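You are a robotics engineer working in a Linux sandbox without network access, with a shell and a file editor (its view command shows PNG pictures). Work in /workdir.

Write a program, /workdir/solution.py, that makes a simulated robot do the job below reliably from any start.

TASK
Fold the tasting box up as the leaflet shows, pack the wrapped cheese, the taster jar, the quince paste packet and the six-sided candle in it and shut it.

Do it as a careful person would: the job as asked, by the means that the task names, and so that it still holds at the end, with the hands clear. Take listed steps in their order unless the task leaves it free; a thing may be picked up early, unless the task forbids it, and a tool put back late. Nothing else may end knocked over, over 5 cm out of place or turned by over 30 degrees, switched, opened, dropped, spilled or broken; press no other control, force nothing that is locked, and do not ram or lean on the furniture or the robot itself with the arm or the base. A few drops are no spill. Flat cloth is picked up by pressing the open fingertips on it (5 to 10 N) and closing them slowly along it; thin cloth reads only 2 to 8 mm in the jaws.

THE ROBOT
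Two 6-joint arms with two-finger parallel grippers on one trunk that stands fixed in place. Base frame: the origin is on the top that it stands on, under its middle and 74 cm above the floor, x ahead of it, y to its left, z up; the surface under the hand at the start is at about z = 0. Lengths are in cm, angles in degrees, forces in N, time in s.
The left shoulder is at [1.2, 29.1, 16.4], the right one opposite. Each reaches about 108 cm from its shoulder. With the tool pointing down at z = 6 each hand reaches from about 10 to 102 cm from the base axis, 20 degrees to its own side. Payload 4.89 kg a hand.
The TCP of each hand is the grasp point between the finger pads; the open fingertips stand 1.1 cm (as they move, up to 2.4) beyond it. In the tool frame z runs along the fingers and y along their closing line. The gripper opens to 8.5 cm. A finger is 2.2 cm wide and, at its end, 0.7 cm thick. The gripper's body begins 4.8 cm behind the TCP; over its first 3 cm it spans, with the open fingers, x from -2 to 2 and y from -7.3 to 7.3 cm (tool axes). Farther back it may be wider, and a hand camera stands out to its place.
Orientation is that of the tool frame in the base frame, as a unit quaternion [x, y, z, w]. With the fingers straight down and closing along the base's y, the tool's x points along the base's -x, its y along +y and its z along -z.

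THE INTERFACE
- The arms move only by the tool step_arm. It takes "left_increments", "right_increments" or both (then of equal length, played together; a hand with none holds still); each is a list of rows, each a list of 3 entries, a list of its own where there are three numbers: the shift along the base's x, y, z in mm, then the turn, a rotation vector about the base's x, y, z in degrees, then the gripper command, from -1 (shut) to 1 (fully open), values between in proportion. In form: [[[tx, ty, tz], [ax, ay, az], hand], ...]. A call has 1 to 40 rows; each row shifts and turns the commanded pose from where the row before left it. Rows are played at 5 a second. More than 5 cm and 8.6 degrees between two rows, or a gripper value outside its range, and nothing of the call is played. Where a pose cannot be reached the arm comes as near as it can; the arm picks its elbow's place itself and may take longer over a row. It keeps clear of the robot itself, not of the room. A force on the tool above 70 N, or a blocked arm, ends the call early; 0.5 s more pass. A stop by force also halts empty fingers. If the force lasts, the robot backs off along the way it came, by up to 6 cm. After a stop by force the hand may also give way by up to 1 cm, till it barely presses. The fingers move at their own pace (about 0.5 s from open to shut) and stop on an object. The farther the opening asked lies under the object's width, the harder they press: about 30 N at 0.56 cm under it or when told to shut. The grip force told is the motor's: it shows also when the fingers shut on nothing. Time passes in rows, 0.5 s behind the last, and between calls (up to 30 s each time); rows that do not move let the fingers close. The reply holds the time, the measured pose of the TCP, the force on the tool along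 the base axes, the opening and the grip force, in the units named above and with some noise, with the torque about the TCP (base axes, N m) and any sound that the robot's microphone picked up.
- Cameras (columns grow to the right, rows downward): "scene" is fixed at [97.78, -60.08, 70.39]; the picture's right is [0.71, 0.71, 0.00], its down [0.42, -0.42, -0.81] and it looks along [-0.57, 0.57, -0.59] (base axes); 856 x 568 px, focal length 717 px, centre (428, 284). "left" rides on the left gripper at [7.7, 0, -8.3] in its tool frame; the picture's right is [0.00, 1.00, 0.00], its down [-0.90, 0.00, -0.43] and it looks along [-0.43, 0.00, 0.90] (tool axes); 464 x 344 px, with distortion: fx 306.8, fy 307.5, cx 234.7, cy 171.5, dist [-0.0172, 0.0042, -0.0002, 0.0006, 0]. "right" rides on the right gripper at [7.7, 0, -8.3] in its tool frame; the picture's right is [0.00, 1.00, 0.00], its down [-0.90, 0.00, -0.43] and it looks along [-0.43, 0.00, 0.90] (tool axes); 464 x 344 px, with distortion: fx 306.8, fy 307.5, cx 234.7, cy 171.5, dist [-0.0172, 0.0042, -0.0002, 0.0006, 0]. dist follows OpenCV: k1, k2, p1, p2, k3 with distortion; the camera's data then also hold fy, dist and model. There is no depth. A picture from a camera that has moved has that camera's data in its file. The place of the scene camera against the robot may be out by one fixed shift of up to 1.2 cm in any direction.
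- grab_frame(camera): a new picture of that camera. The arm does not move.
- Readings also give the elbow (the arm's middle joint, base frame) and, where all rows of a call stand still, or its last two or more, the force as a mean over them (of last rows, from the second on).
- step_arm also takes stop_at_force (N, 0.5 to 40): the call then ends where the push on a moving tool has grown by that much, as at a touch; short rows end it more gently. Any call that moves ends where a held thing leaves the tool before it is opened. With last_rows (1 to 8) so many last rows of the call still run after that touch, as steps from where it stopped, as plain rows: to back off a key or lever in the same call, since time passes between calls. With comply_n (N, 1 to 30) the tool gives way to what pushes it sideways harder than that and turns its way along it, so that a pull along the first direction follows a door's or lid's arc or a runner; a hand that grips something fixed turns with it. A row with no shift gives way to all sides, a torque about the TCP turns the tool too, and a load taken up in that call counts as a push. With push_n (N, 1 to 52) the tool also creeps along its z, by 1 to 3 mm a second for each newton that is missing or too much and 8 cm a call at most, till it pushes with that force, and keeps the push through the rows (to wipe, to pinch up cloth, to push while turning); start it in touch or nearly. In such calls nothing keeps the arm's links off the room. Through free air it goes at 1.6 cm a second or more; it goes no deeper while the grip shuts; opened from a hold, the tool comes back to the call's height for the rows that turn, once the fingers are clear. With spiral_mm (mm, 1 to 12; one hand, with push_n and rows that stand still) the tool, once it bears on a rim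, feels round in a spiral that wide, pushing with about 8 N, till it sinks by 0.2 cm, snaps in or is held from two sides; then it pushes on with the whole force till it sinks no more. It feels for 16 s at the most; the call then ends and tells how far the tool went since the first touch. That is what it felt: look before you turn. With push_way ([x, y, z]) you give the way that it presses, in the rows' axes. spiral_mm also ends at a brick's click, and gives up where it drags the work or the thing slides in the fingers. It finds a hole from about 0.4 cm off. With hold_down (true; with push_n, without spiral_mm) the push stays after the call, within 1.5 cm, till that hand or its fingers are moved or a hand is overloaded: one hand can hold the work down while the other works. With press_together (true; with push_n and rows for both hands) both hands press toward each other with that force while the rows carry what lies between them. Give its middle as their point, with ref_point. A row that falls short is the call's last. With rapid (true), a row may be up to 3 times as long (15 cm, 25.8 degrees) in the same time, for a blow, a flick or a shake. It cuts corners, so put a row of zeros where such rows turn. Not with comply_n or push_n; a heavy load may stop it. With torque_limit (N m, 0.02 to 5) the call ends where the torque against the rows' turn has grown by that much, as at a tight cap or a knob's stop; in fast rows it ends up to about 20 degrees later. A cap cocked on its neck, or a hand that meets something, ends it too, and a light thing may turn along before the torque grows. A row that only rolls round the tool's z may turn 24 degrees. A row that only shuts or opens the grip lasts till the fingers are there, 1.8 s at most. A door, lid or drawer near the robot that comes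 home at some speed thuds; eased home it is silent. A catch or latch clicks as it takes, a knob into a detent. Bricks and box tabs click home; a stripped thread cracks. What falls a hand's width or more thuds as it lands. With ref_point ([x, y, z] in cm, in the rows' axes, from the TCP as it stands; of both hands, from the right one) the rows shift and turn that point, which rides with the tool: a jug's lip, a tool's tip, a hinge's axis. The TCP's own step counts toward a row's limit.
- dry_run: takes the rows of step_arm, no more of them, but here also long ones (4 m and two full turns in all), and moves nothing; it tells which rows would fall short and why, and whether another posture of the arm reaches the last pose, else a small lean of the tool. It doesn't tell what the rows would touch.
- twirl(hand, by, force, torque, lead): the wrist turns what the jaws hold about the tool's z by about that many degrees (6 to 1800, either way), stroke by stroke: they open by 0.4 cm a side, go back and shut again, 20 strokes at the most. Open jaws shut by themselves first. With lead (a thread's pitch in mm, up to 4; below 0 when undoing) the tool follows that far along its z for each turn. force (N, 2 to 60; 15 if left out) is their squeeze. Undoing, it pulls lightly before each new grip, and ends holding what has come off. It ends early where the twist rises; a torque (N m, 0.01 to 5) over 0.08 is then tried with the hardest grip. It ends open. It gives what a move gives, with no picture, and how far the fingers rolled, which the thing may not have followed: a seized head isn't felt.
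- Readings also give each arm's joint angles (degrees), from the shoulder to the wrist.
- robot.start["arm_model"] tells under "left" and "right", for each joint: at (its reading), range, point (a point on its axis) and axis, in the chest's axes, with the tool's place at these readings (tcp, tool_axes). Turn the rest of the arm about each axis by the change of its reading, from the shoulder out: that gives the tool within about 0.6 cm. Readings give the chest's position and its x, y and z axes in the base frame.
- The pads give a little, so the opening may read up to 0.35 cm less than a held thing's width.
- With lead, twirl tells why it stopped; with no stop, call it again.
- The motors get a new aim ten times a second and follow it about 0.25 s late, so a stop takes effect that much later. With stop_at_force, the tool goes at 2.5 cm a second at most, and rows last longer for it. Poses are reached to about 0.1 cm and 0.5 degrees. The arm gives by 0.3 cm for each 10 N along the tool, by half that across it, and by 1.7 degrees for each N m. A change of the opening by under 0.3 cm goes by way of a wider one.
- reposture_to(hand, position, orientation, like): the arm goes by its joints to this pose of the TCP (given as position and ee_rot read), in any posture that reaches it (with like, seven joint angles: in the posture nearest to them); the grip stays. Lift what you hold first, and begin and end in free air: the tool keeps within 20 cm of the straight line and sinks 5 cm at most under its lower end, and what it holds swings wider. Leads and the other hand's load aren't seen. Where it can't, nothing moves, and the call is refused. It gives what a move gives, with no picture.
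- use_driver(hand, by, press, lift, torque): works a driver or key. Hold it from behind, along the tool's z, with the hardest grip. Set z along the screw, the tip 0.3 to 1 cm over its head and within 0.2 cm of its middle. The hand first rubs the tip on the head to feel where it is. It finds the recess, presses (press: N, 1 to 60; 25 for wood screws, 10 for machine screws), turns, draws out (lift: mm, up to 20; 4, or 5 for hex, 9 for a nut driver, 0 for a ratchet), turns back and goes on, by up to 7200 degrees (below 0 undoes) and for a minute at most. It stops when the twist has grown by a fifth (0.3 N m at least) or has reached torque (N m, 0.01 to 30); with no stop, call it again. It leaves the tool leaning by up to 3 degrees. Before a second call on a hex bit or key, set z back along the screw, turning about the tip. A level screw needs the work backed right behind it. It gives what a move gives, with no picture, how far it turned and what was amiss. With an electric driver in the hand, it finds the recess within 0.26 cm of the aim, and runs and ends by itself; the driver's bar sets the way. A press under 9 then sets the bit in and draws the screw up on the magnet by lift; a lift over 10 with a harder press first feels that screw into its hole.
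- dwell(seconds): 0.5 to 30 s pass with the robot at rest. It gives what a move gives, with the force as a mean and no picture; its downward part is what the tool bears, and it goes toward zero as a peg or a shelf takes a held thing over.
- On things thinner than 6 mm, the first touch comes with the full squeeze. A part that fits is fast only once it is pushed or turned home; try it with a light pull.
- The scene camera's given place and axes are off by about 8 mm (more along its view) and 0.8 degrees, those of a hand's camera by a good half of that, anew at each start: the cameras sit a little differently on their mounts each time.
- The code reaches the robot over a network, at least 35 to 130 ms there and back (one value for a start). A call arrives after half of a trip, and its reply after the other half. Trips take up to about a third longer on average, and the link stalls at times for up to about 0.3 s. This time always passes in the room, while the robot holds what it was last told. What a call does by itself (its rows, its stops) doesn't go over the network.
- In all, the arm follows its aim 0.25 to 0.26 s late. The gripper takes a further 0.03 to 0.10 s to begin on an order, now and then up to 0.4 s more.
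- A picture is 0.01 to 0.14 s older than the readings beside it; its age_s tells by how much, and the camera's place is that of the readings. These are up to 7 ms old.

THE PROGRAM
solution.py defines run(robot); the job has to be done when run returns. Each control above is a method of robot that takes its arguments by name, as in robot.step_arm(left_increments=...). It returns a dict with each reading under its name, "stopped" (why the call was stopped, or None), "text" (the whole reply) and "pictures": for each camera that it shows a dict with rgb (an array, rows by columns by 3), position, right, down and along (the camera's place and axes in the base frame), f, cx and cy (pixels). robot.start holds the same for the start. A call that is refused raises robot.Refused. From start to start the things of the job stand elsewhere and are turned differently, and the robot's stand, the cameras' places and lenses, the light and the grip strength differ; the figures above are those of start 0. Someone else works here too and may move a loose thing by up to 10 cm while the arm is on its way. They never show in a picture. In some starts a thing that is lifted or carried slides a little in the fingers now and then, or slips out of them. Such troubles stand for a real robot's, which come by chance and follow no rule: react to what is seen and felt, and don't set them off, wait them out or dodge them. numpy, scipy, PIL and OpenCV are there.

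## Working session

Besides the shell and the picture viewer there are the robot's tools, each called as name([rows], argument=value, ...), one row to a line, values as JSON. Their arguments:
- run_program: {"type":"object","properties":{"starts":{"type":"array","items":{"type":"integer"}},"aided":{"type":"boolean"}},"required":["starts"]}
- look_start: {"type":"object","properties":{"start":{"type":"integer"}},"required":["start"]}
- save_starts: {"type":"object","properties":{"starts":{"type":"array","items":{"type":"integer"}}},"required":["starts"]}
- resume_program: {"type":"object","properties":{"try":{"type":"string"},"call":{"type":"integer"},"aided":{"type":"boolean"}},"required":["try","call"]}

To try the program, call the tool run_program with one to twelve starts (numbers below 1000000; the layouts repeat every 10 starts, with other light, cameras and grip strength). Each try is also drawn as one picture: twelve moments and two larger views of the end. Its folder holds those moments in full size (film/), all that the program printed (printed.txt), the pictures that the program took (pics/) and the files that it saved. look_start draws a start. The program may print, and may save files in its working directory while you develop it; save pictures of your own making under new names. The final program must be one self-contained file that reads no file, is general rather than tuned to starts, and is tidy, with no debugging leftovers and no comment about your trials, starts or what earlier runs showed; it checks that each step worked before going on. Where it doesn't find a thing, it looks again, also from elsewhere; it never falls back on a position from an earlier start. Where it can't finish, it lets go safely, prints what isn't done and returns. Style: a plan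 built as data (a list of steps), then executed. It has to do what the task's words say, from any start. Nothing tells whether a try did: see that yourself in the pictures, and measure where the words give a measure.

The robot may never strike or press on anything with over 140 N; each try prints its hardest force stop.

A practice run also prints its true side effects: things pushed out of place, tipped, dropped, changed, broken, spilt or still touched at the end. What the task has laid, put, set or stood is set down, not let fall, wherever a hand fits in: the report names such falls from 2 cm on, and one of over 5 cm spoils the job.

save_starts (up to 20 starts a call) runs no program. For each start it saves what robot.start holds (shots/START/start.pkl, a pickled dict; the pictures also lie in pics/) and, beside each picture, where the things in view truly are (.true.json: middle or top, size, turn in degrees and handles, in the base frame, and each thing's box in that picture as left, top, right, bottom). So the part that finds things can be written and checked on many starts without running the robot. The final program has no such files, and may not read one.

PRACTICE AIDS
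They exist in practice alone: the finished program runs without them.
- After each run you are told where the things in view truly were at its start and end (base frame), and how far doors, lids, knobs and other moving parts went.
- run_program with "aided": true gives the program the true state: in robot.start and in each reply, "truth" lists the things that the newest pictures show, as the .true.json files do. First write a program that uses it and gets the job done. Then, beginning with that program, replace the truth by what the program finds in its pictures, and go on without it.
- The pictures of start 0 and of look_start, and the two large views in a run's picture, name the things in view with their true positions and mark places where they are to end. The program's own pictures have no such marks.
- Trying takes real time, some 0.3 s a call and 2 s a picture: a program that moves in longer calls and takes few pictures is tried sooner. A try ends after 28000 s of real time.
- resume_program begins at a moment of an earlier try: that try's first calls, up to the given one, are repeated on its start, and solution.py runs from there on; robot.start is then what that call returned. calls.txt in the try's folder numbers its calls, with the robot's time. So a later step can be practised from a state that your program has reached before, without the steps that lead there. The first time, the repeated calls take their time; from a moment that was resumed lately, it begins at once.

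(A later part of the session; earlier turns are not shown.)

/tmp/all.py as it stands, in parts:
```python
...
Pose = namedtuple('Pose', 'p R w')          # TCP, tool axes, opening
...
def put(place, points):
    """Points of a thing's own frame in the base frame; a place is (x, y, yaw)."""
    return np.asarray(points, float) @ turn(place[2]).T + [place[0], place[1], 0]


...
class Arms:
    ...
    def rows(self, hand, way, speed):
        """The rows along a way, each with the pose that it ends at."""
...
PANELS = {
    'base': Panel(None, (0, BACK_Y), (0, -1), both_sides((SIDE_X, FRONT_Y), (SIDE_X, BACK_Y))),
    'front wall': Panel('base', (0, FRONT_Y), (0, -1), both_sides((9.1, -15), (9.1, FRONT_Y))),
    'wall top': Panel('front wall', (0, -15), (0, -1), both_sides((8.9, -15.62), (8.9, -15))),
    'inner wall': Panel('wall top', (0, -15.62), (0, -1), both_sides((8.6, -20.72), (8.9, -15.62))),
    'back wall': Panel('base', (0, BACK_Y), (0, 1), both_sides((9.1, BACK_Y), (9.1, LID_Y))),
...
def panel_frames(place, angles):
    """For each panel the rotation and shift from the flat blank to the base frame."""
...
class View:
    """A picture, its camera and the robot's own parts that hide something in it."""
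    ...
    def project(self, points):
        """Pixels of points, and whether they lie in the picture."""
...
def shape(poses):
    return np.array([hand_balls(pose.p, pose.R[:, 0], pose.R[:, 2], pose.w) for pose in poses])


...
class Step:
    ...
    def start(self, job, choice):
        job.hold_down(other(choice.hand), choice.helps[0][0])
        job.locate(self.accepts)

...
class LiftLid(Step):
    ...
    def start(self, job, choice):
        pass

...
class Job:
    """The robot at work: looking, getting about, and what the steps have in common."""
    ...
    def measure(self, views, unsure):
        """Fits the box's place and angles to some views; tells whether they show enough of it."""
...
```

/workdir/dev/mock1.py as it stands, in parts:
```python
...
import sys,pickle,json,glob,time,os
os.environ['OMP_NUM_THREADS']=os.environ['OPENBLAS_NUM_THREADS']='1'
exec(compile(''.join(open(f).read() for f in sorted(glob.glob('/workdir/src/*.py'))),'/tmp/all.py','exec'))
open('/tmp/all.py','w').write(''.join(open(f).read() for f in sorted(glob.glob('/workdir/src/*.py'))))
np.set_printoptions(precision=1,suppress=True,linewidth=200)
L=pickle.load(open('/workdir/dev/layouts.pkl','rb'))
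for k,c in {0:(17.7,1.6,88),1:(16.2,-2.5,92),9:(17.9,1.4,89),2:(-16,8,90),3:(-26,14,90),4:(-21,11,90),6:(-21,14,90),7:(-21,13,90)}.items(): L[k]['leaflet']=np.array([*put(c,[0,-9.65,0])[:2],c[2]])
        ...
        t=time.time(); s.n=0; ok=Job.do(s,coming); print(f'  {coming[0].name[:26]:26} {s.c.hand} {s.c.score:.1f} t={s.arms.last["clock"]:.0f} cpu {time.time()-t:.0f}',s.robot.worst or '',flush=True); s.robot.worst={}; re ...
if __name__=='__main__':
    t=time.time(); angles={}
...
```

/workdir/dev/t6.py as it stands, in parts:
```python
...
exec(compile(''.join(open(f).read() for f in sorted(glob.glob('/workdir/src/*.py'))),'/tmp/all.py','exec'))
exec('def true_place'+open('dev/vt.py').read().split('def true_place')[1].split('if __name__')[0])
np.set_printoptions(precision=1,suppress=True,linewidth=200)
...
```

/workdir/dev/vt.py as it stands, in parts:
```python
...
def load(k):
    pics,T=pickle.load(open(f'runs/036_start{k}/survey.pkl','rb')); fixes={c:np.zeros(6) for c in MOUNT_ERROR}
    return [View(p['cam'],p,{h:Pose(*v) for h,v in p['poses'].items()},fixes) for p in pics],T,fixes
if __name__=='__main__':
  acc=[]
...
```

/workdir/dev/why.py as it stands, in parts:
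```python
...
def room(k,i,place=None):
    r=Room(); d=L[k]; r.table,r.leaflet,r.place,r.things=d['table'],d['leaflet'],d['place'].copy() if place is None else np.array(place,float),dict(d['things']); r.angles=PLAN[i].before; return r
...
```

run_program(starts=[5,6], aided=true)

```text
start 5: the program ran to its end; ended at 296 s after 176 calls; force stops 2, the hardest at 70 N; side effects: none; picture: runs/038_start5/film.png
truly, at the start (base frame, cm): tasting box middle [48.5, -5.1, 0.2], turned 3.0 degrees; wrapped cheese middle [56.2, -30.7, 1.4], turned 122.0 degrees; tasting box inside top [48.5, -4.9, 0.3], turned 3.0 degrees; taster jar middle [33.1, -33.2, 1.6], turned -99.0 degrees; quince paste packet middle [25.3, -18.0, 1.2], turned -149.0 degrees; six-sided candle middle [61.3, 30.1, 1.3], turned 149.0 degrees; tasting box right front ear middle [61.0, -16.6, 0.2], turned to -0.0 degrees (shut 90.0, open 0.0); tasting box inner wall middle [49.6, -23.3, 0.2], turned to -0.0 degrees (shut 90.0, open 0.0); tasting box wall top middle [49.4, -20.4, 0.2], turned to -0.0 degrees (shut 90.0, open 0.0); tasting box front wall middle [49.2, -17.4, 0.2], turned to -0.0 degrees (shut 90.0, open 0.0); tasting box right lid wing middle [57.8, 20.0, 0.2], turned to 0.0 degrees (shut 90.0, open 0.0); tasting box lid middle [47.1, 19.0, 0.2], turned to 0.0 degrees (shut 90.0, open 0.0); tasting box right back ear middle [59.6, 7.8, 0.2], turned to 0.0 degrees (shut 90.0, open 0.0); tasting box back wall middle [47.8, 7.2, 0.2], turned to -0.0 degrees (shut 90.0, open 0.0); tasting box right side middle [60.3, -4.4, 0.2], turned to 0.0 degrees (shut 90.0, open 0.0); tasting box lid flap middle [46.4, 30.3, 0.2], turned to 0.0 degrees (shut 90.0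, open 0.0)
truly, at the end (base frame, cm): tasting box middle [46.7, -3.8, 0.2], turned 1.0 degrees; wrapped cheese middle [56.2, -30.7, 1.4], turned 122.0 degrees; tasting box inside top [46.7, -3.6, 0.3], turned 1.0 degrees; taster jar middle [33.1, -33.2, 1.6], turned -99.0 degrees; quince paste packet middle [25.3, -18.0, 1.2], turned -149.0 degrees; six-sided candle middle [61.3, 30.1, 1.3], turned 149.0 degrees; tasting box left side middle [37.6, -3.9, 2.8], turned to 91.9 degrees (shut 90.0, open 0.0); tasting box right front ear middle [55.8, -15.9, 2.8], turned to 1.5 degrees (shut 90.0, open 0.0); tasting box left back ear middle [35.5, 7.6, 2.9], turned to -41.9 degrees (shut 90.0, open 0.0); tasting box right side middle [55.7, -3.7, 2.8], turned to 92.4 degrees (shut 90.0, open 0.0); tasting box back wall middle [46.5, 8.5, 0.2], turned to 0.4 degrees (shut 90.0, open 0.0); tasting box right back ear middle [57.5, 7.9, 2.9], turned to -41.6 degrees (shut 90.0, open 0.0); tasting box front wall middle [46.8, -16.1, 0.2], turned to 0.0 degrees (shut 90.0, open 0.0); tasting box left front ear middle [35.8, -15.4, 2.9], turned to -41.8 degrees (shut 90.0, open 0.0); tasting box wall top middle [46.9, -19.1, 0.2], turned to 0.4 degrees (shut 90.0, open 0.0); tasting box inner wall middle [46.9, -22.0, 0.2], turned to 1.0 degrees (shut 90.0, open 0.0)
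truly, parts that move: tasting box right front ear turns from 90 (shut) to 0 (open) degrees: -0 at the start, -78.8 to 1.5 on the way, 1.5 at the end; tasting box inner wall turns from 90 (shut) to 0 (open) degrees: -0 at the start, -0 to 1.4 on the way, 1 at the end; tasting box wall top turns from 90 (shut) to 0 (open) degrees: -0 at the start, -0.8 to 1 on the way, 0.4 at the end; tasting box front wall turns from 90 (shut) to 0 (open) degrees: -0 at the start, -0 to 0.7 on the way, 0 at the end; tasting box right lid wing turns from 90 (shut) to 0 (open) degrees: 0 at the start, 0 to 0 on the way, 0 at the end; tasting box lid turns from 90 (shut) to 0 (open) degrees: 0 at the start, -0.6 to 0 on the way, -0.5 at the end; tasting box right back ear turns from 90 (shut) to 0 (open) degrees: 0 at the start, -78.9 to 0.1 on the way, -41.6 at the end; tasting box back wall turns from 90 (shut) to 0 (open) degrees: -0 at the start, -0 to 0.5 on the way, 0.4 at the end
tuck in the right front ear: it did not stay
tuck in the right front ear: stopped in row 21 (left hand): the force on the tool passed its limit at 70 N (the readings are from after the stop); the commanded pose is now the measured one
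tuck in the right front ear: stopped in row 21 (left hand): the force on the tool passed its limit at 70 N (the readings are from after the stop); the commanded pose is now the measured one
tuck in the right front ear: it did not stay
left 17 clock 295.9

start 6: the program ran to its end; ended at 73 s after 31 calls; force stops 1, the hardest at 70 N; side effects: none; picture: runs/038_start6/film.png
truly, at the start (base frame, cm): tasting box middle [24.5, 4.2, 0.2], turned 14.0 degrees; wrapped cheese middle [32.5, -22.5, 1.4], turned 180.0 degrees; taster jar middle [32.4, -33.4, 1.6], turned -11.0 degrees; quince paste packet middle [16.8, -25.2, 1.2], turned 166.0 degrees; six-sided candle middle [31.4, 57.7, 1.3], turned -137.0 degrees; tasting box right side middle [35.9, 7.0, 0.2], turned to 0.0 degrees (shut 90.0, open 0.0); tasting box right back ear middle [33.0, 18.9, 0.2], turned to 0.0 degrees (shut 90.0, open 0.0)
truly, at the end (base frame, cm): tasting box middle [24.5, 4.2, 0.2], turned 14.0 degrees; wrapped cheese middle [32.5, -22.5, 1.4], turned 180.0 degrees; tasting box inside top [24.4, 4.4, 0.3], turned 14.0 degrees; taster jar middle [32.4, -33.4, 1.6], turned -11.0 degrees; quince paste packet middle [16.8, -25.2, 1.2], turned 166.0 degrees; six-sided candle middle [31.4, 57.7, 1.3], turned -137.0 degrees; tasting box right front ear middle [38.8, -4.9, 0.2], turned to -0.0 degrees (shut 90.0, open 0.0); tasting box wall top middle [28.1, -10.7, 0.2], turned to -0.0 degrees (shut 90.0, open 0.0); tasting box inner wall middle [28.8, -13.5, 0.2], turned to -0.0 degrees (shut 90.0, open 0.0); tasting box front wall middle [27.4, -7.8, 0.2], turned to -0.0 degrees (shut 90.0, open 0.0); tasting box right side middle [35.9, 7.0, 0.2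], turned to 0.0 degrees (shut 90.0, open 0.0); tasting box left front ear middle [15.9, -10.5, 0.2], turned to -0.0 degrees (shut 90.0, open 0.0); tasting box left side middle [13.0, 1.4, 0.2], turned to 0.0 degrees (shut 90.0, open 0.0); tasting box right back ear middle [33.0, 18.9, 0.2], turned to 0.0 degrees (shut 90.0, open 0.0); tasting box back wall middle [21.5, 16.2, 0.2], turned to -0.0 degrees (shut 90.0, open 0.0)
truly, parts that move: tasting box right side turns from 90 (shut) to 0 (open) degrees: 0 at the start, 0 to 0 on the way, 0 at the end; tasting box right back ear turns from 90 (shut) to 0 (open) degrees: 0 at the start, 0 to 0 on the way, 0 at the end; tasting box left front ear turns from 90 (shut) to 0 (open) degrees: -0 at the start, -0 to -0 on the way, -0 at the end; tasting box left side turns from 90 (shut) to 0 (open) degrees: 0 at the start, 0 to 0 on the way, 0 at the end; tasting box front wall turns from 90 (shut) to 0 (open) degrees: -0 at the start, -0 to -0 on the way, -0 at the end; tasting box wall top turns from 90 (shut) to 0 (open) degrees: -0 at the start, -0 to -0 on the way, -0 at the end; tasting box inner wall turns from 90 (shut) to 0 (open) degrees: -0 at the start, -0 to -0 on the way, -0 at the end; tasting box left back ear turns from 90 (shut) to 0 (open) degrees: 0 at the start, 0 to 0 on the way, 0 at the end
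^^^^^^^^^^^^^^
  File "solution.py", line 267, in go
    return self.play({hand: list(way)}, **options)
           ~~~~~~~~~^^^^^^^^^^^^^^^^^^^^^^^^^^^^^^
  File "solution.py", line 260, in play
    raise Trouble(stop)
<run_path>.Trouble: stopped in row 23 (left hand): the force on the tool passed its limit at 70 N (the readings are from after the stop); the commanded pose is now the measured one

left 19 clock 72.7
```

```bash
cd /workdir; cut -c1-260 runs/038_start5/log.txt | sed -n 1,110p
```

```text
2 3s survey<survey L7 tip(6.59,19.60,43.94) w8.52 F(0,-0,1) R7 tip(15.57,-23.86,43.84) w8.50 F(-0,-1,1) | at=(48.5,-5.1,3.0) cheese=(56.2,-30.7,1.4,122.0) jar=(33.1,-33.2,1.6,-99.0) quince paste=(25.3,-18.0,1.2,-149.0) candle=(61.3,30.1,1.3,149.0)  
3 7s travel<bring L15 tip(-12.80,32.76,43.91) w8.52 F(0,0,0) | leaflet=(18.3,14.0,13.3,87.0)  
4 11s travel<bring R18 tip(-15.66,-21.14,43.88) w8.50 F(0,0,-1) |   
7 15s travel<bring L14 tip(-12.79,32.85,43.88) w8.52 F(-0,0,1) |   
8 18s travel<bring R14 tip(-15.63,-21.10,43.90) w8.50 F(0,-0,-0) |   
11 22s travel<bring L14 tip(-12.81,32.84,43.83) w8.52 F(-0,1,-1) |   
12 25s travel<bring R14 tip(-15.65,-21.09,43.95) w8.50 F(-1,0,-0) |   
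15 29s travel<bring L15 tip(-12.78,32.92,44.02) w8.52 F(1,-0,-1) |   
16 32s travel<bring R15 tip(-15.57,-21.13,43.91) w8.50 F(0,0,-1) |   
19 36s travel<bring L11 tip(-12.82,32.81,44.00) w8.52 F(0,-0,-0) |   
20 38s travel<bring R11 tip(-15.66,-21.15,43.88) w8.50 F(-0,0,0) |   
   LEAFLET True (18.2,13.5,86.0)
   THING#1 candle True err (-0.50,0.00,16.00)
   HELPED
   THING#2 cheese True err (0.10,0.00,-2.00)
   THING#3 quince paste True err (0.00,0.40,5.00)
   THING#4 jar True err (0.00,0.00,-6.00)
24 47s travel<make_way R12 tip(-6.27,-43.49,42.34) w8.50 F(0,-0,0) |   
25 56s travel<bring L40 tip(-8.61,-10.12,32.31) w8.52 F(0,-0,-0) | at=(48.5,-5.1,3.5)  
26 57s travel<bring L4 tip(-9.98,-12.57,30.92) w8.52 F(0,-0,-1) |   
28 64s travel<bring L34 tip(4.42,31.95,31.02) w8.52 F(1,1,0) | at=(48.5,-5.1,3.0)  
30 68s travel<bring R13 tip(3.94,-18.24,30.95) w8.50 F(1,-0,0) | at=(48.5,-5.1,3.4)  
32 73s travel<make_way L20 tip(-35.24,30.80,57.96) w8.52 F(0,1,-0) | at=(48.5,-5.1,3.5)  
33 80s travel<bring R33 tip(-9.58,27.15,31.06) w8.50 F(1,0,0) | at=(48.5,-5.1,3.6)  
== 0 fold up the right side at call 34
   CHOICE right 1 4.0 cpu 0
35 89s travel<bring R40 tip(16.84,0.06,19.96) w0.00 F(-0,-1,-0) | at=(48.5,-5.1,3.5)  
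36 90s travel<bring R2 tip(16.89,0.07,19.99) w0.00 F(0,0,0) |   
37 98s travel<bring L35 tip(-3.99,3.51,8.26) w0.01 F(0,-0,-1) |   
   SEE#6 True err (-0.08,-0.02,-0.23)  base 0 cpu 0.1
41 100s hold_down<start L4 tip(-4.05,3.56,1.70) w0.01 F(-0,0,0) |   
42 102s touch<hold_down L13 tip(-4.08,3.52,0.37) w0.01 F(-0,1,1) |  STOP stopped in row 9 (left hand): the force on the tool changed by as much as was asked; the commanded pose now li 
43 104s press<hold_down L6 tip(-4.07,3.52,0.27) w0.01 F(-3,-0,47) |   
   SEE#7 True err (-0.06,-0.02,-0.18)  base 0 cpu 0.1
47 107s work lF(-3,0,47) R9 tip(16.27,-0.07,0.79) w0.00 F(0,-1,0) |   
48 109s touch<feel_table lF(-2,-1,47) R6 tip(16.26,-0.09,0.02) w0.00 F(0,-0,0) |  STOP stopped in row 6 (right hand): the force on the tool changed by as much as was asked; the commanded pose now l 
49 110s feel_table<work lF(-2,0,47) R2 tip(16.18,0.01,0.02) w0.00 F(-0,-1,2) |   
50 112s bear_on<work lF(-3,-0,46) R6 tip(15.52,-0.11,0.08) w0.00 F(12,-1,-0) |   
51 113s bear_on<work lF(-3,-1,47) R4 tip(15.54,-0.12,0.08) w0.00 F(15,1,1) |   
52 116s work lF(-4,0,47) R10 tip(15.00,-0.14,2.37) w0.00 F(14,-0,1) | rs=26  
53 117s work lF(-3,-0,47) R4 tip(16.22,-0.08,0.01) w0.00 F(-0,1,1) | rs=7  
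54 118s work lF(-4,0,48) R5 tip(15.47,-0.09,0.01) w0.00 F(11,-0,1) |   
55 127s work lF(-3,1,48) R40 tip(6.50,-0.03,2.20) w0.00 F(7,-1,15) | rs=153 rbe=-47 rfe=-47  
56 128s work lF(-4,1,46) R4 tip(6.21,-0.03,1.61) w0.00 F(3,-2,22) | rs=161 rbe=-78 rfe=-78  
57 130s work lF(-4,-1,47) R4 tip(6.21,-0.03,1.60) w0.00 F(5,-2,22) | rbe=-79 rfe=-79  
58 131s work lF(-4,0,47) R4 tip(6.19,-0.03,1.57) w0.00 F(4,-3,27) | rs=162  
59 135s work lF(-3,-0,46) R16 tip(15.51,-0.00,7.97) w0.00 F(1,0,0) | rs=92 rbe=-42 rfe=-42  
60 137s travel<let_go lF(-3,-0,47) R5 tip(15.41,-0.02,17.99) w0.00 F(-1,0,0) |   
61 138s back_off<let_go L5 tip(-4.25,3.72,5.22) w0.01 F(-0,-0,0) | at=(48.4,-5.0,3.5)  
62 140s travel<let_go L5 tip(-4.24,3.71,15.22) w0.01 F(-0,1,-0) |   
   SEE#8 True err (-0.06,-0.02,-0.29)  base 0 cpu 0.2
== 1 fold up the left side at call 65
   CHOICE left -1 3.8 cpu 0
66 147s travel<bring R29 tip(3.89,-3.56,8.25) w0.00 F(1,0,0) |   
67 155s travel<bring L38 tip(-16.88,0.11,19.93) w0.01 F(1,1,-0) |   
   SEE#10 True err (0.03,0.03,-0.15)  base 0 cpu 0.2
71 157s hold_down<start R4 tip(3.98,-3.44,1.58) w0.00 F(0,0,-1) |   
72 159s touch<hold_down R13 tip(3.97,-3.46,0.60) w0.00 F(-0,-1,1) |  STOP stopped in row 8 (right hand): the force on the tool changed by as much as was asked; the commanded pose now l 
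73 161s press<hold_down R6 tip(3.99,-3.49,0.58) w0.00 F(-2,2,49) |   
   SEE#11 True err (0.04,0.03,-0.16)  base 0 cpu 0.1
77 164s work L8 tip(-16.29,0.06,0.72) w0.01 F(-0,1,-1) rF(-1,2,48) |   
78 165s touch<feel_table L6 tip(-16.28,0.03,0.03) w0.01 F(-0,1,1) rF(-1,2,49) |  STOP stopped in row 6 (left hand): the force on the tool changed by as much as was asked; the commanded pose now li 
79 166s feel_table<work L2 tip(-16.22,0.12,-0.01) w0.01 F(-1,1,1) rF(-2,2,49) |   
80 168s bear_on<work L6 tip(-15.54,0.04,0.02) w0.01 F(-14,-2,8) rF(-2,2,48) | at=(48.4,-5.0,3.4)  
81 171s work L10 tip(-15.13,0.06,2.08) w0.01 F(-13,0,0) rF(-0,2,48) | ls=23 at=(48.5,-5.0,3.2)  
82 172s work L4 tip(-16.33,-0.07,0.00) w0.01 F(-0,1,3) rF(0,3,48) | ls=5 at=(48.5,-5.0,3.0)  
83 174s work L5 tip(-15.52,-0.04,0.04) w0.01 F(-6,1,4) rF(-1,2,49) |   
84 182s work L40 tip(-6.38,-0.06,1.80) w0.01 F(-7,2,11) rF(1,3,47) | ls=159 lbe=-69 lfe=-69 at=(48.5,-5.0,3.1)  
85 184s work L4 tip(-6.31,-0.05,1.66) w0.01 F(-9,4,14) rF(-0,2,47) | ls=160 lbe=-76 lfe=-76  
86 185s work L4 tip(-6.29,-0.06,1.61) w0.01 F(-11,5,20) rF(0,1,48) | ls=161 lbe=-78 lfe=-78  
87 186s work L4 tip(-6.27,-0.08,1.56) w0.01 F(-11,6,22) rF(1,1,48) | ls=162 lbe=-79 lfe=-79  
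88 190s work L16 tip(-15.65,-0.08,7.89) w0.01 F(-0,-0,0) rF(1,0,49) | ls=92 lbe=-42 lfe=-42 at=(48.5,-5.0,3.0)  
89 192s travel<let_go L5 tip(-15.79,-0.01,17.98) w0.01 F(-1,0,-0) rF(1,1,48) |   
90 194s back_off<let_go R5 tip(3.61,-3.39,5.83) w0.00 F(1,1,-1) | at=(48.5,-5.1,3.2)  
91 195s travel<let_go R5 tip(3.61,-3.37,15.75) w0.00 F(-0,1,-0) |   
   SEE#12 True err (-0.00,-0.03,-0.21) rfe:-35/-42 base 0 cpu 0.2
== 2 tuck in the right front ear at call 94
   CHOICE right 1 4.0 cpu 0
95 199s travel<bring L12 tip(-2.95,2.95,8.25) w0.01 F(-0,-0,0) |   
96 202s travel<bring R15 tip(14.11,-9.09,20.30) w3.01 F(0,0,0) |   
   SEE#14 True err (-0.00,-0.02,-0.16)  base 0 cpu 0.2
100 204s hold_down<start L4 tip(-2.92,3.08,1.73) w0.01 F(1,1,0) |   
101 206s touch<hold_down L13 tip(-2.97,3.02,0.52) w0.01 F(-0,-1,0) |  STOP stopped in row 8 (left hand): the force on the tool changed by as much as was asked; the commanded pose now li 
102 208s press<hold_down L6 tip(-3.01,3.04,0.44) w0.01 F(-1,0,46) | at=(48.5,-5.1,3.0)  
   SEE#15 True err (-0.02,-0.01,-0.05)  base 0 cpu 0.1
106 211s work lF(-1,-0,46) R8 tip(14.07,-9.00,2.28) w3.01 F(0,-0,0) |   
107 217s work lF(-5,14,48) R26 tip(7.69,-6.56,2.46) w3.07 F(2,-1,2) | wt=1 iw=1 rs=138 rfe=-7 at=(48.4,-4.4,4.7)  
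108 219s work lF(-4,14,47) R7 tip(7.88,-11.44,8.36) w2.96 F(-0,-0,0) | rs=92 rfe=1 at=(48.4,-4.5,4.7)  
109 220s travel<let_go lF(-4,13,48) R5 tip(7.92,-11.51,18.29) w2.96 F(0,-1,0) | lid=-1 at=(48.4,-4.5,4.6)  
110 222s back_off<let_go L5 tip(-3.33,2.80,5.51) w0.01 F(-0,1,0) | lid=0 at=(48.4,-4.5,4.7)  
111 223s travel<let_go L5 tip(-3.30,2.77,15.57) w0.01 F(-0,0,0) |   
   SEE#16 True err (-0.02,-0.04,-0.16) rfe:85/1 base 0 cpu 0.2
   HELPED
   CHOICE right 1 4.0 cpu 0
115 225s travel<bring L4 tip(-3.01,3.04,8.36) w0.01 F(-0,-0,0) |   
116 227s travel<bring R5 tip(14.12,-9.03,20.26) w2.96 F(-0,0,-0) |   
   SEE#17 True err (-0.02,-0.02,-0.10)  base 0 cpu 0.2
120 229s hold_down<start L4 tip(-3.06,3.01,1.67) w0.01 F(-2,0,0) |   
121 231s touch<hold_down L13 tip(-2.97,2.92,0.53) w0.01 F(-0,-0,1) |  STOP stopped in row 8 (left hand): the force on the tool changed by as much as was asked; the commanded pose now li 
122 233s press<hold_down L6 tip(-2.94,2.94,0.43) w0.01 F(-2,2,48) |   
   SEE#18 True err (-0.01,0.01,-0.12)  base 0 cpu 0.1
126 235s work lF(-2,1,47) R7 tip(14.07,-8.92,2.30) w2.96 F(1,1,1) | at=(48.4,-4.5,4.6)  
127 240s work R26 tip(8.97,-9.08,2.55) w3.05 F(2,-0,2) | wt=0 rs=126 rfe=-3 at=(47.9,-4.4,3.3) STOP stopped in row 21 (left hand): the force on the tool passed its limit at 70 N (the readings are from after the 
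   RETREAT <run_path>.Trouble: stopped in row 21 (left hand): the force on the tool passed its limit at 70 N (the readings are from after the stop); the commanded pose is now the measured one
128 241s retreat<retreat lF(-1,1,4) R2 tip(9.15,-9.03,2.55) w3.01 F(2,-1,1) | rs=129 at=(47.8,-4.4,2.9)  
129 242s back_off<retreat lF(-2,-0,4) R4 tip(9.19,-9.02,8.56) w3.01 F(-0,0,1) | rs=92 at=(47.7,-4.4,2.7)  
130 244s back_off<let_go L5 tip(-2.62,2.92,7.37) w0.01 F(0,0,1) |   
131 246s travel<let_go L5 tip(-2.56,2.99,17.38) w0.01 F(-1,-0,0) |   
132 247s travel<let_go R5 tip(9.22,-9.05,18.54) w3.01 F(1,0,-0) |   
   SEE#19 True err (0.02,-0.03,0.11)  base 0 cpu 0.2
```

```bash
cd /workdir && cut -c1-260 runs/038_start6/log.txt | head -30
```

```text
2 3s survey<survey L6 tip(38.13,5.92,43.87) w8.54 F(0,0,0) R6 tip(25.33,-41.91,43.74) w8.53 F(0,-1,1) | at=(24.5,4.2,14.0) cheese=(32.5,-22.5,1.4,180.0) jar=(32.4,-33.4,1.6,-11.0) quince paste=(16.8,-25.2,1.2,166.0) candle=(31.4,57.7,1.3,-137.0)  
3 7s travel<bring L16 tip(14.69,19.79,44.01) w8.54 F(1,-1,-0) |   
4 11s travel<bring R18 tip(1.72,-32.58,43.78) w8.53 F(-0,-1,0) |   
7 15s travel<bring L14 tip(14.78,19.80,43.80) w8.54 F(0,0,-0) |   
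8 18s travel<bring R14 tip(1.64,-32.48,43.99) w8.53 F(-0,-0,0) |   
11 22s travel<bring L14 tip(14.71,19.84,43.92) w8.54 F(-0,0,0) |   
12 26s travel<bring R14 tip(1.63,-32.60,43.89) w8.53 F(0,-0,-0) |   
15 30s travel<bring L15 tip(14.73,19.87,43.95) w8.54 F(0,1,0) |   
16 33s travel<bring R15 tip(1.66,-32.64,43.90) w8.53 F(-0,0,1) |   
19 37s travel<bring L11 tip(14.68,19.74,43.92) w8.54 F(-0,1,2) |   
20 40s travel<bring R11 tip(1.67,-32.62,43.98) w8.53 F(0,1,-1) |   
   LEAFLET True (48.4,-27.7,269.0)
   THING#1 candle True err (0.07,-0.75,8.00)
   HELPED
   THING#2 cheese True err (-0.03,0.05,0.00)
   THING#3 quince paste True err (-0.23,-0.15,-1.00)
   THING#4 jar True err (0.07,-0.15,-4.00)
24 54s travel<bring L40 tip(-8.88,-7.23,31.79) w8.54 F(-0,1,-0) | at=(24.5,4.2,13.8)  
25 55s travel<bring L4 tip(-11.16,-7.97,31.00) w8.54 F(-0,0,0) | leaflet=(-17.4,9.3,13.3,95.0)  
27 64s travel<bring L40 tip(8.93,28.32,31.02) w8.54 F(0,0,0) |   
29 67s travel<bring R12 tip(6.61,-16.54,30.91) w8.53 F(1,0,0) |   
31 73s travel<make_way L24 tip(29.15,79.54,10.76) w8.54 F(-0,-1,-1) |  STOP stopped in row 23 (left hand): the force on the tool passed its limit at 70 N (the readings are from after the 
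Traceback (most recent call last):
  File "solution.py", line 1882, in run
    job.survey()
    ~~~~~~~~~~^^
  File "solution.py", line 1872, in survey
    if not STATE: return Job.survey(s)
                         ~~~~~~~~~~^^^
  File "solution.py", line 1541, in survey
```

View /workdir/runs/038_start6/film.png

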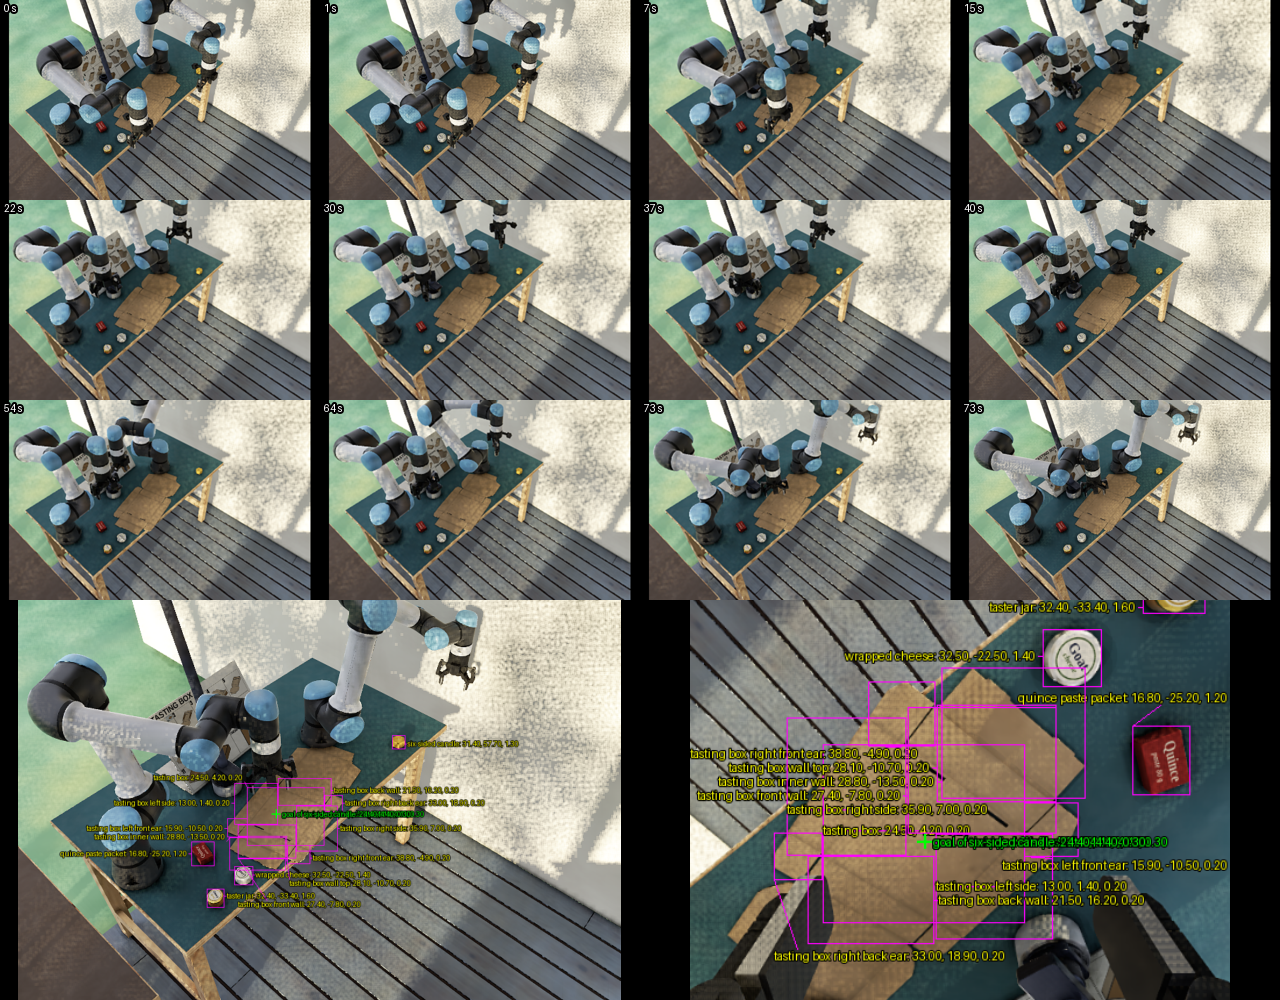

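```bash
cd /workdir && cat > dev/t7.py <<'E'
exec(open('dev/vt.py').read().split("if __name__")[0])
import pickle
L=pickle.load(open('dev/layouts.pkl','rb')); rows=[]
for k in range(10):
    V,T,fixes=load(k); v=V[0]; I=v.rgb[...,::-1].astype('u1').copy(); tb,hf=L[k]['table']
    C=put(tb,np.array([[*hf,0],[*-hf,0]])); print(k,np.sort(C[:,0]),np.sort(C[:,1]),round(tb[2],1))
    for y in (np.sort(C[:,1])[1]+np.array([10,20,30,40])):
        P=np.array([[x,y,-74] for x in (0,120)],float); px=v.project(P)[0].astype(int); cv2.line(I,tuple(px[0]),tuple(px[1]),(0,0,255),1)
    rows.append(cv2.resize(I,(514,341),interpolation=cv2.INTER_AREA))
rows+= [rows[0]*0]*2
cv2.imwrite('v/a.png',np.vstack([np.hstack(rows[i:i+3]) for i in range(0,12,3)]))
E
python3 dev/t7.py
```

```text
0 [-5.67 63.58] [-65.43  67.28] 0.7
1 [-9.7 63.7] [-65.2  64.7] 90.0
2 [-19.2  43.7] [-55.2  74.7] 90.0
3 [-37.14  33.63] [-55.44  75.53] 89.7
4 [-32.7  38.7] [-54.7  76.7] 90.0
5 [-9.2 64.2] [-55.2  74.7] 90.0
6 [-29.01  38.68] [-51.05  83.56] 0.3
7 [-34.2  39.2] [-50.2  79.2] 90.0
8 [-8.11 64.29] [-50.86  81.92] 89.3
9 [-8.7 64.7] [-75.2  55.7] 90.0
```

View /workdir/v/a.png

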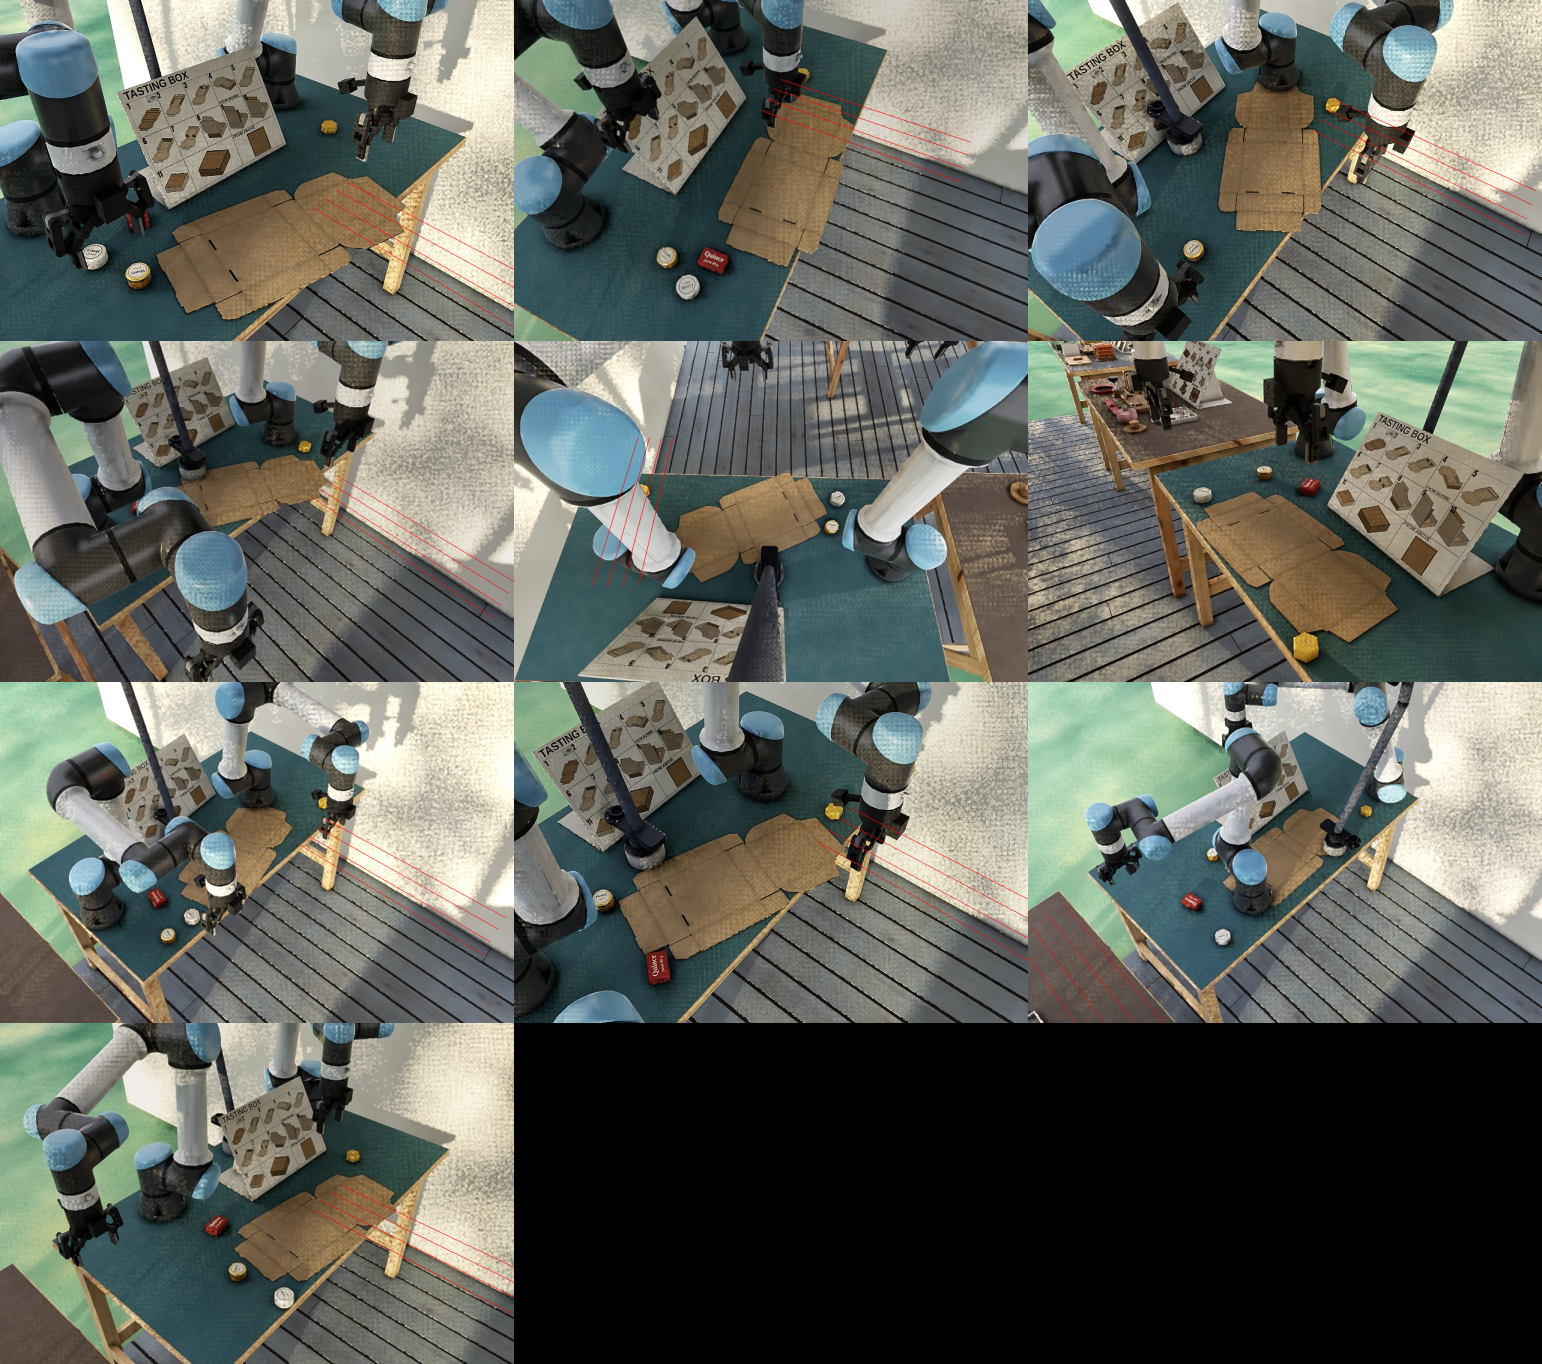

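```bash
cd /workdir && cat > dev/rec.py <<'E'
"""Replays recorded looks: rec.py RUN idx... draws the fit (red) and the truth (green) into v/a.png."""
import sys,pickle,glob,time,os,json
os.environ['OMP_NUM_THREADS']=os.environ['OPENBLAS_NUM_THREADS']='1'
exec(compile(''.join(open(f).read() for f in sorted(glob.glob('/workdir/src/*.py'))),'/tmp/all.py','exec'))
np.set_printoptions(precision=2,suppress=True,linewidth=200)
TN = {'cheese': 'wrapped cheese', 'jar': 'taster jar', 'quince paste': 'quince paste packet', 'candle': 'six-sided candle'}
class R: pass
def records(run): return pickle.load(open(f'/workdir/runs/{run}/records.pkl','rb'))
def replay(run,rec):
    files=[f for f in sorted(glob.glob(f'/workdir/runs/{run}/pics/*.png'),key=lambda f:int(os.path.basename(f).split('_')[0])) if not os.path.basename(f).startswith('000_')]
    r=R(); r.start=pickle.load(open('/workdir/shots/0/start.pkl','rb')); j=Job(r); j.fixes.update(rec['state']['fixes'])
    for k,v in rec['state'].items():
        if k in vars(j.room): setattr(j.room,k,v.copy() if hasattr(v,'copy') else v)
    V=[]
    for i,cam,poses in rec['views']:
        f=files[i]; assert cam in f,(f,cam); p=json.load(open(f[:-3]+'json')); p['rgb']=cv2.imread(f)[...,::-1]
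        V.append(View(cam,p,{h:Pose(*v) for h,v in poses.items()},j.fixes))
    return j,V
def draw(v,models,size=(464,344)):
    I=v.rgb[...,::-1].astype('u1').copy(); c=None
    for place,angles,col in models:
        F=panel_frames(place,angles)
        for n,p in PANELS.items():
            P=np.column_stack([p.outline,np.full(len(p.outline),.15)])@F[n][0].T+F[n][1]; px,ok=v.project(P)
            if ok.any(): cv2.polylines(I,[(px*16).astype('i4')],True,col,1,cv2.LINE_AA,4)
        c=v.project(put(place,[[0,3,0]]))[0][0]
    if I.shape[1]>size[0]:
        x,y=(np.clip(c-np.array(size)/2,0,np.array(I.shape[1::-1])-size)).astype(int) if c is not None else (0,0); I=I[y:y+size[1],x:x+size[0]]
    return I
def sheet(L,n=3):
    L=L+[L[0]*0]*(-len(L)%n); cv2.imwrite('/workdir/v/a.png',np.vstack([np.hstack(L[i:i+n]) for i in range(0,len(L),n)]))
if __name__=='__main__':
    run=sys.argv[1]; recs=records(run); L=[]
    for i in map(int,sys.argv[2:]):
        rec=recs[i]; j,V=replay(run,rec); P,A=rec['true']
        if rec['kind']=='measure': print(i,j.measure(V,rec['unsure']),j.room.place-P,{n:(round(a),round(A.get(n,999))) for n,a in j.room.angles.items()})
        L+=[draw(v,[(P,A,(0,255,0))]*('T' in os.environ)+[(j.room.place,j.room.angles,(0,0,255))]*('N' not in os.environ)) for v in V]
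    sheet(L)
E
python3 dev/rec.py 038_start5 12 16
```

```text
12 True [-0.   -0.03 -0.21] {'right side': (92, 92), 'right back ear': (-42, -42), 'right front ear': (-35, -42), 'left side': (92, 92), 'left back ear': (-42, -42), 'left front ear': (-40, -42)}
16 True [-0.02 -0.04 -0.16] {'right side': (91, 92), 'right back ear': (-41, -42), 'right front ear': (85, 1), 'left side': (92, 92), 'left back ear': (-42, -42), 'left front ear': (-40, -42)}
```

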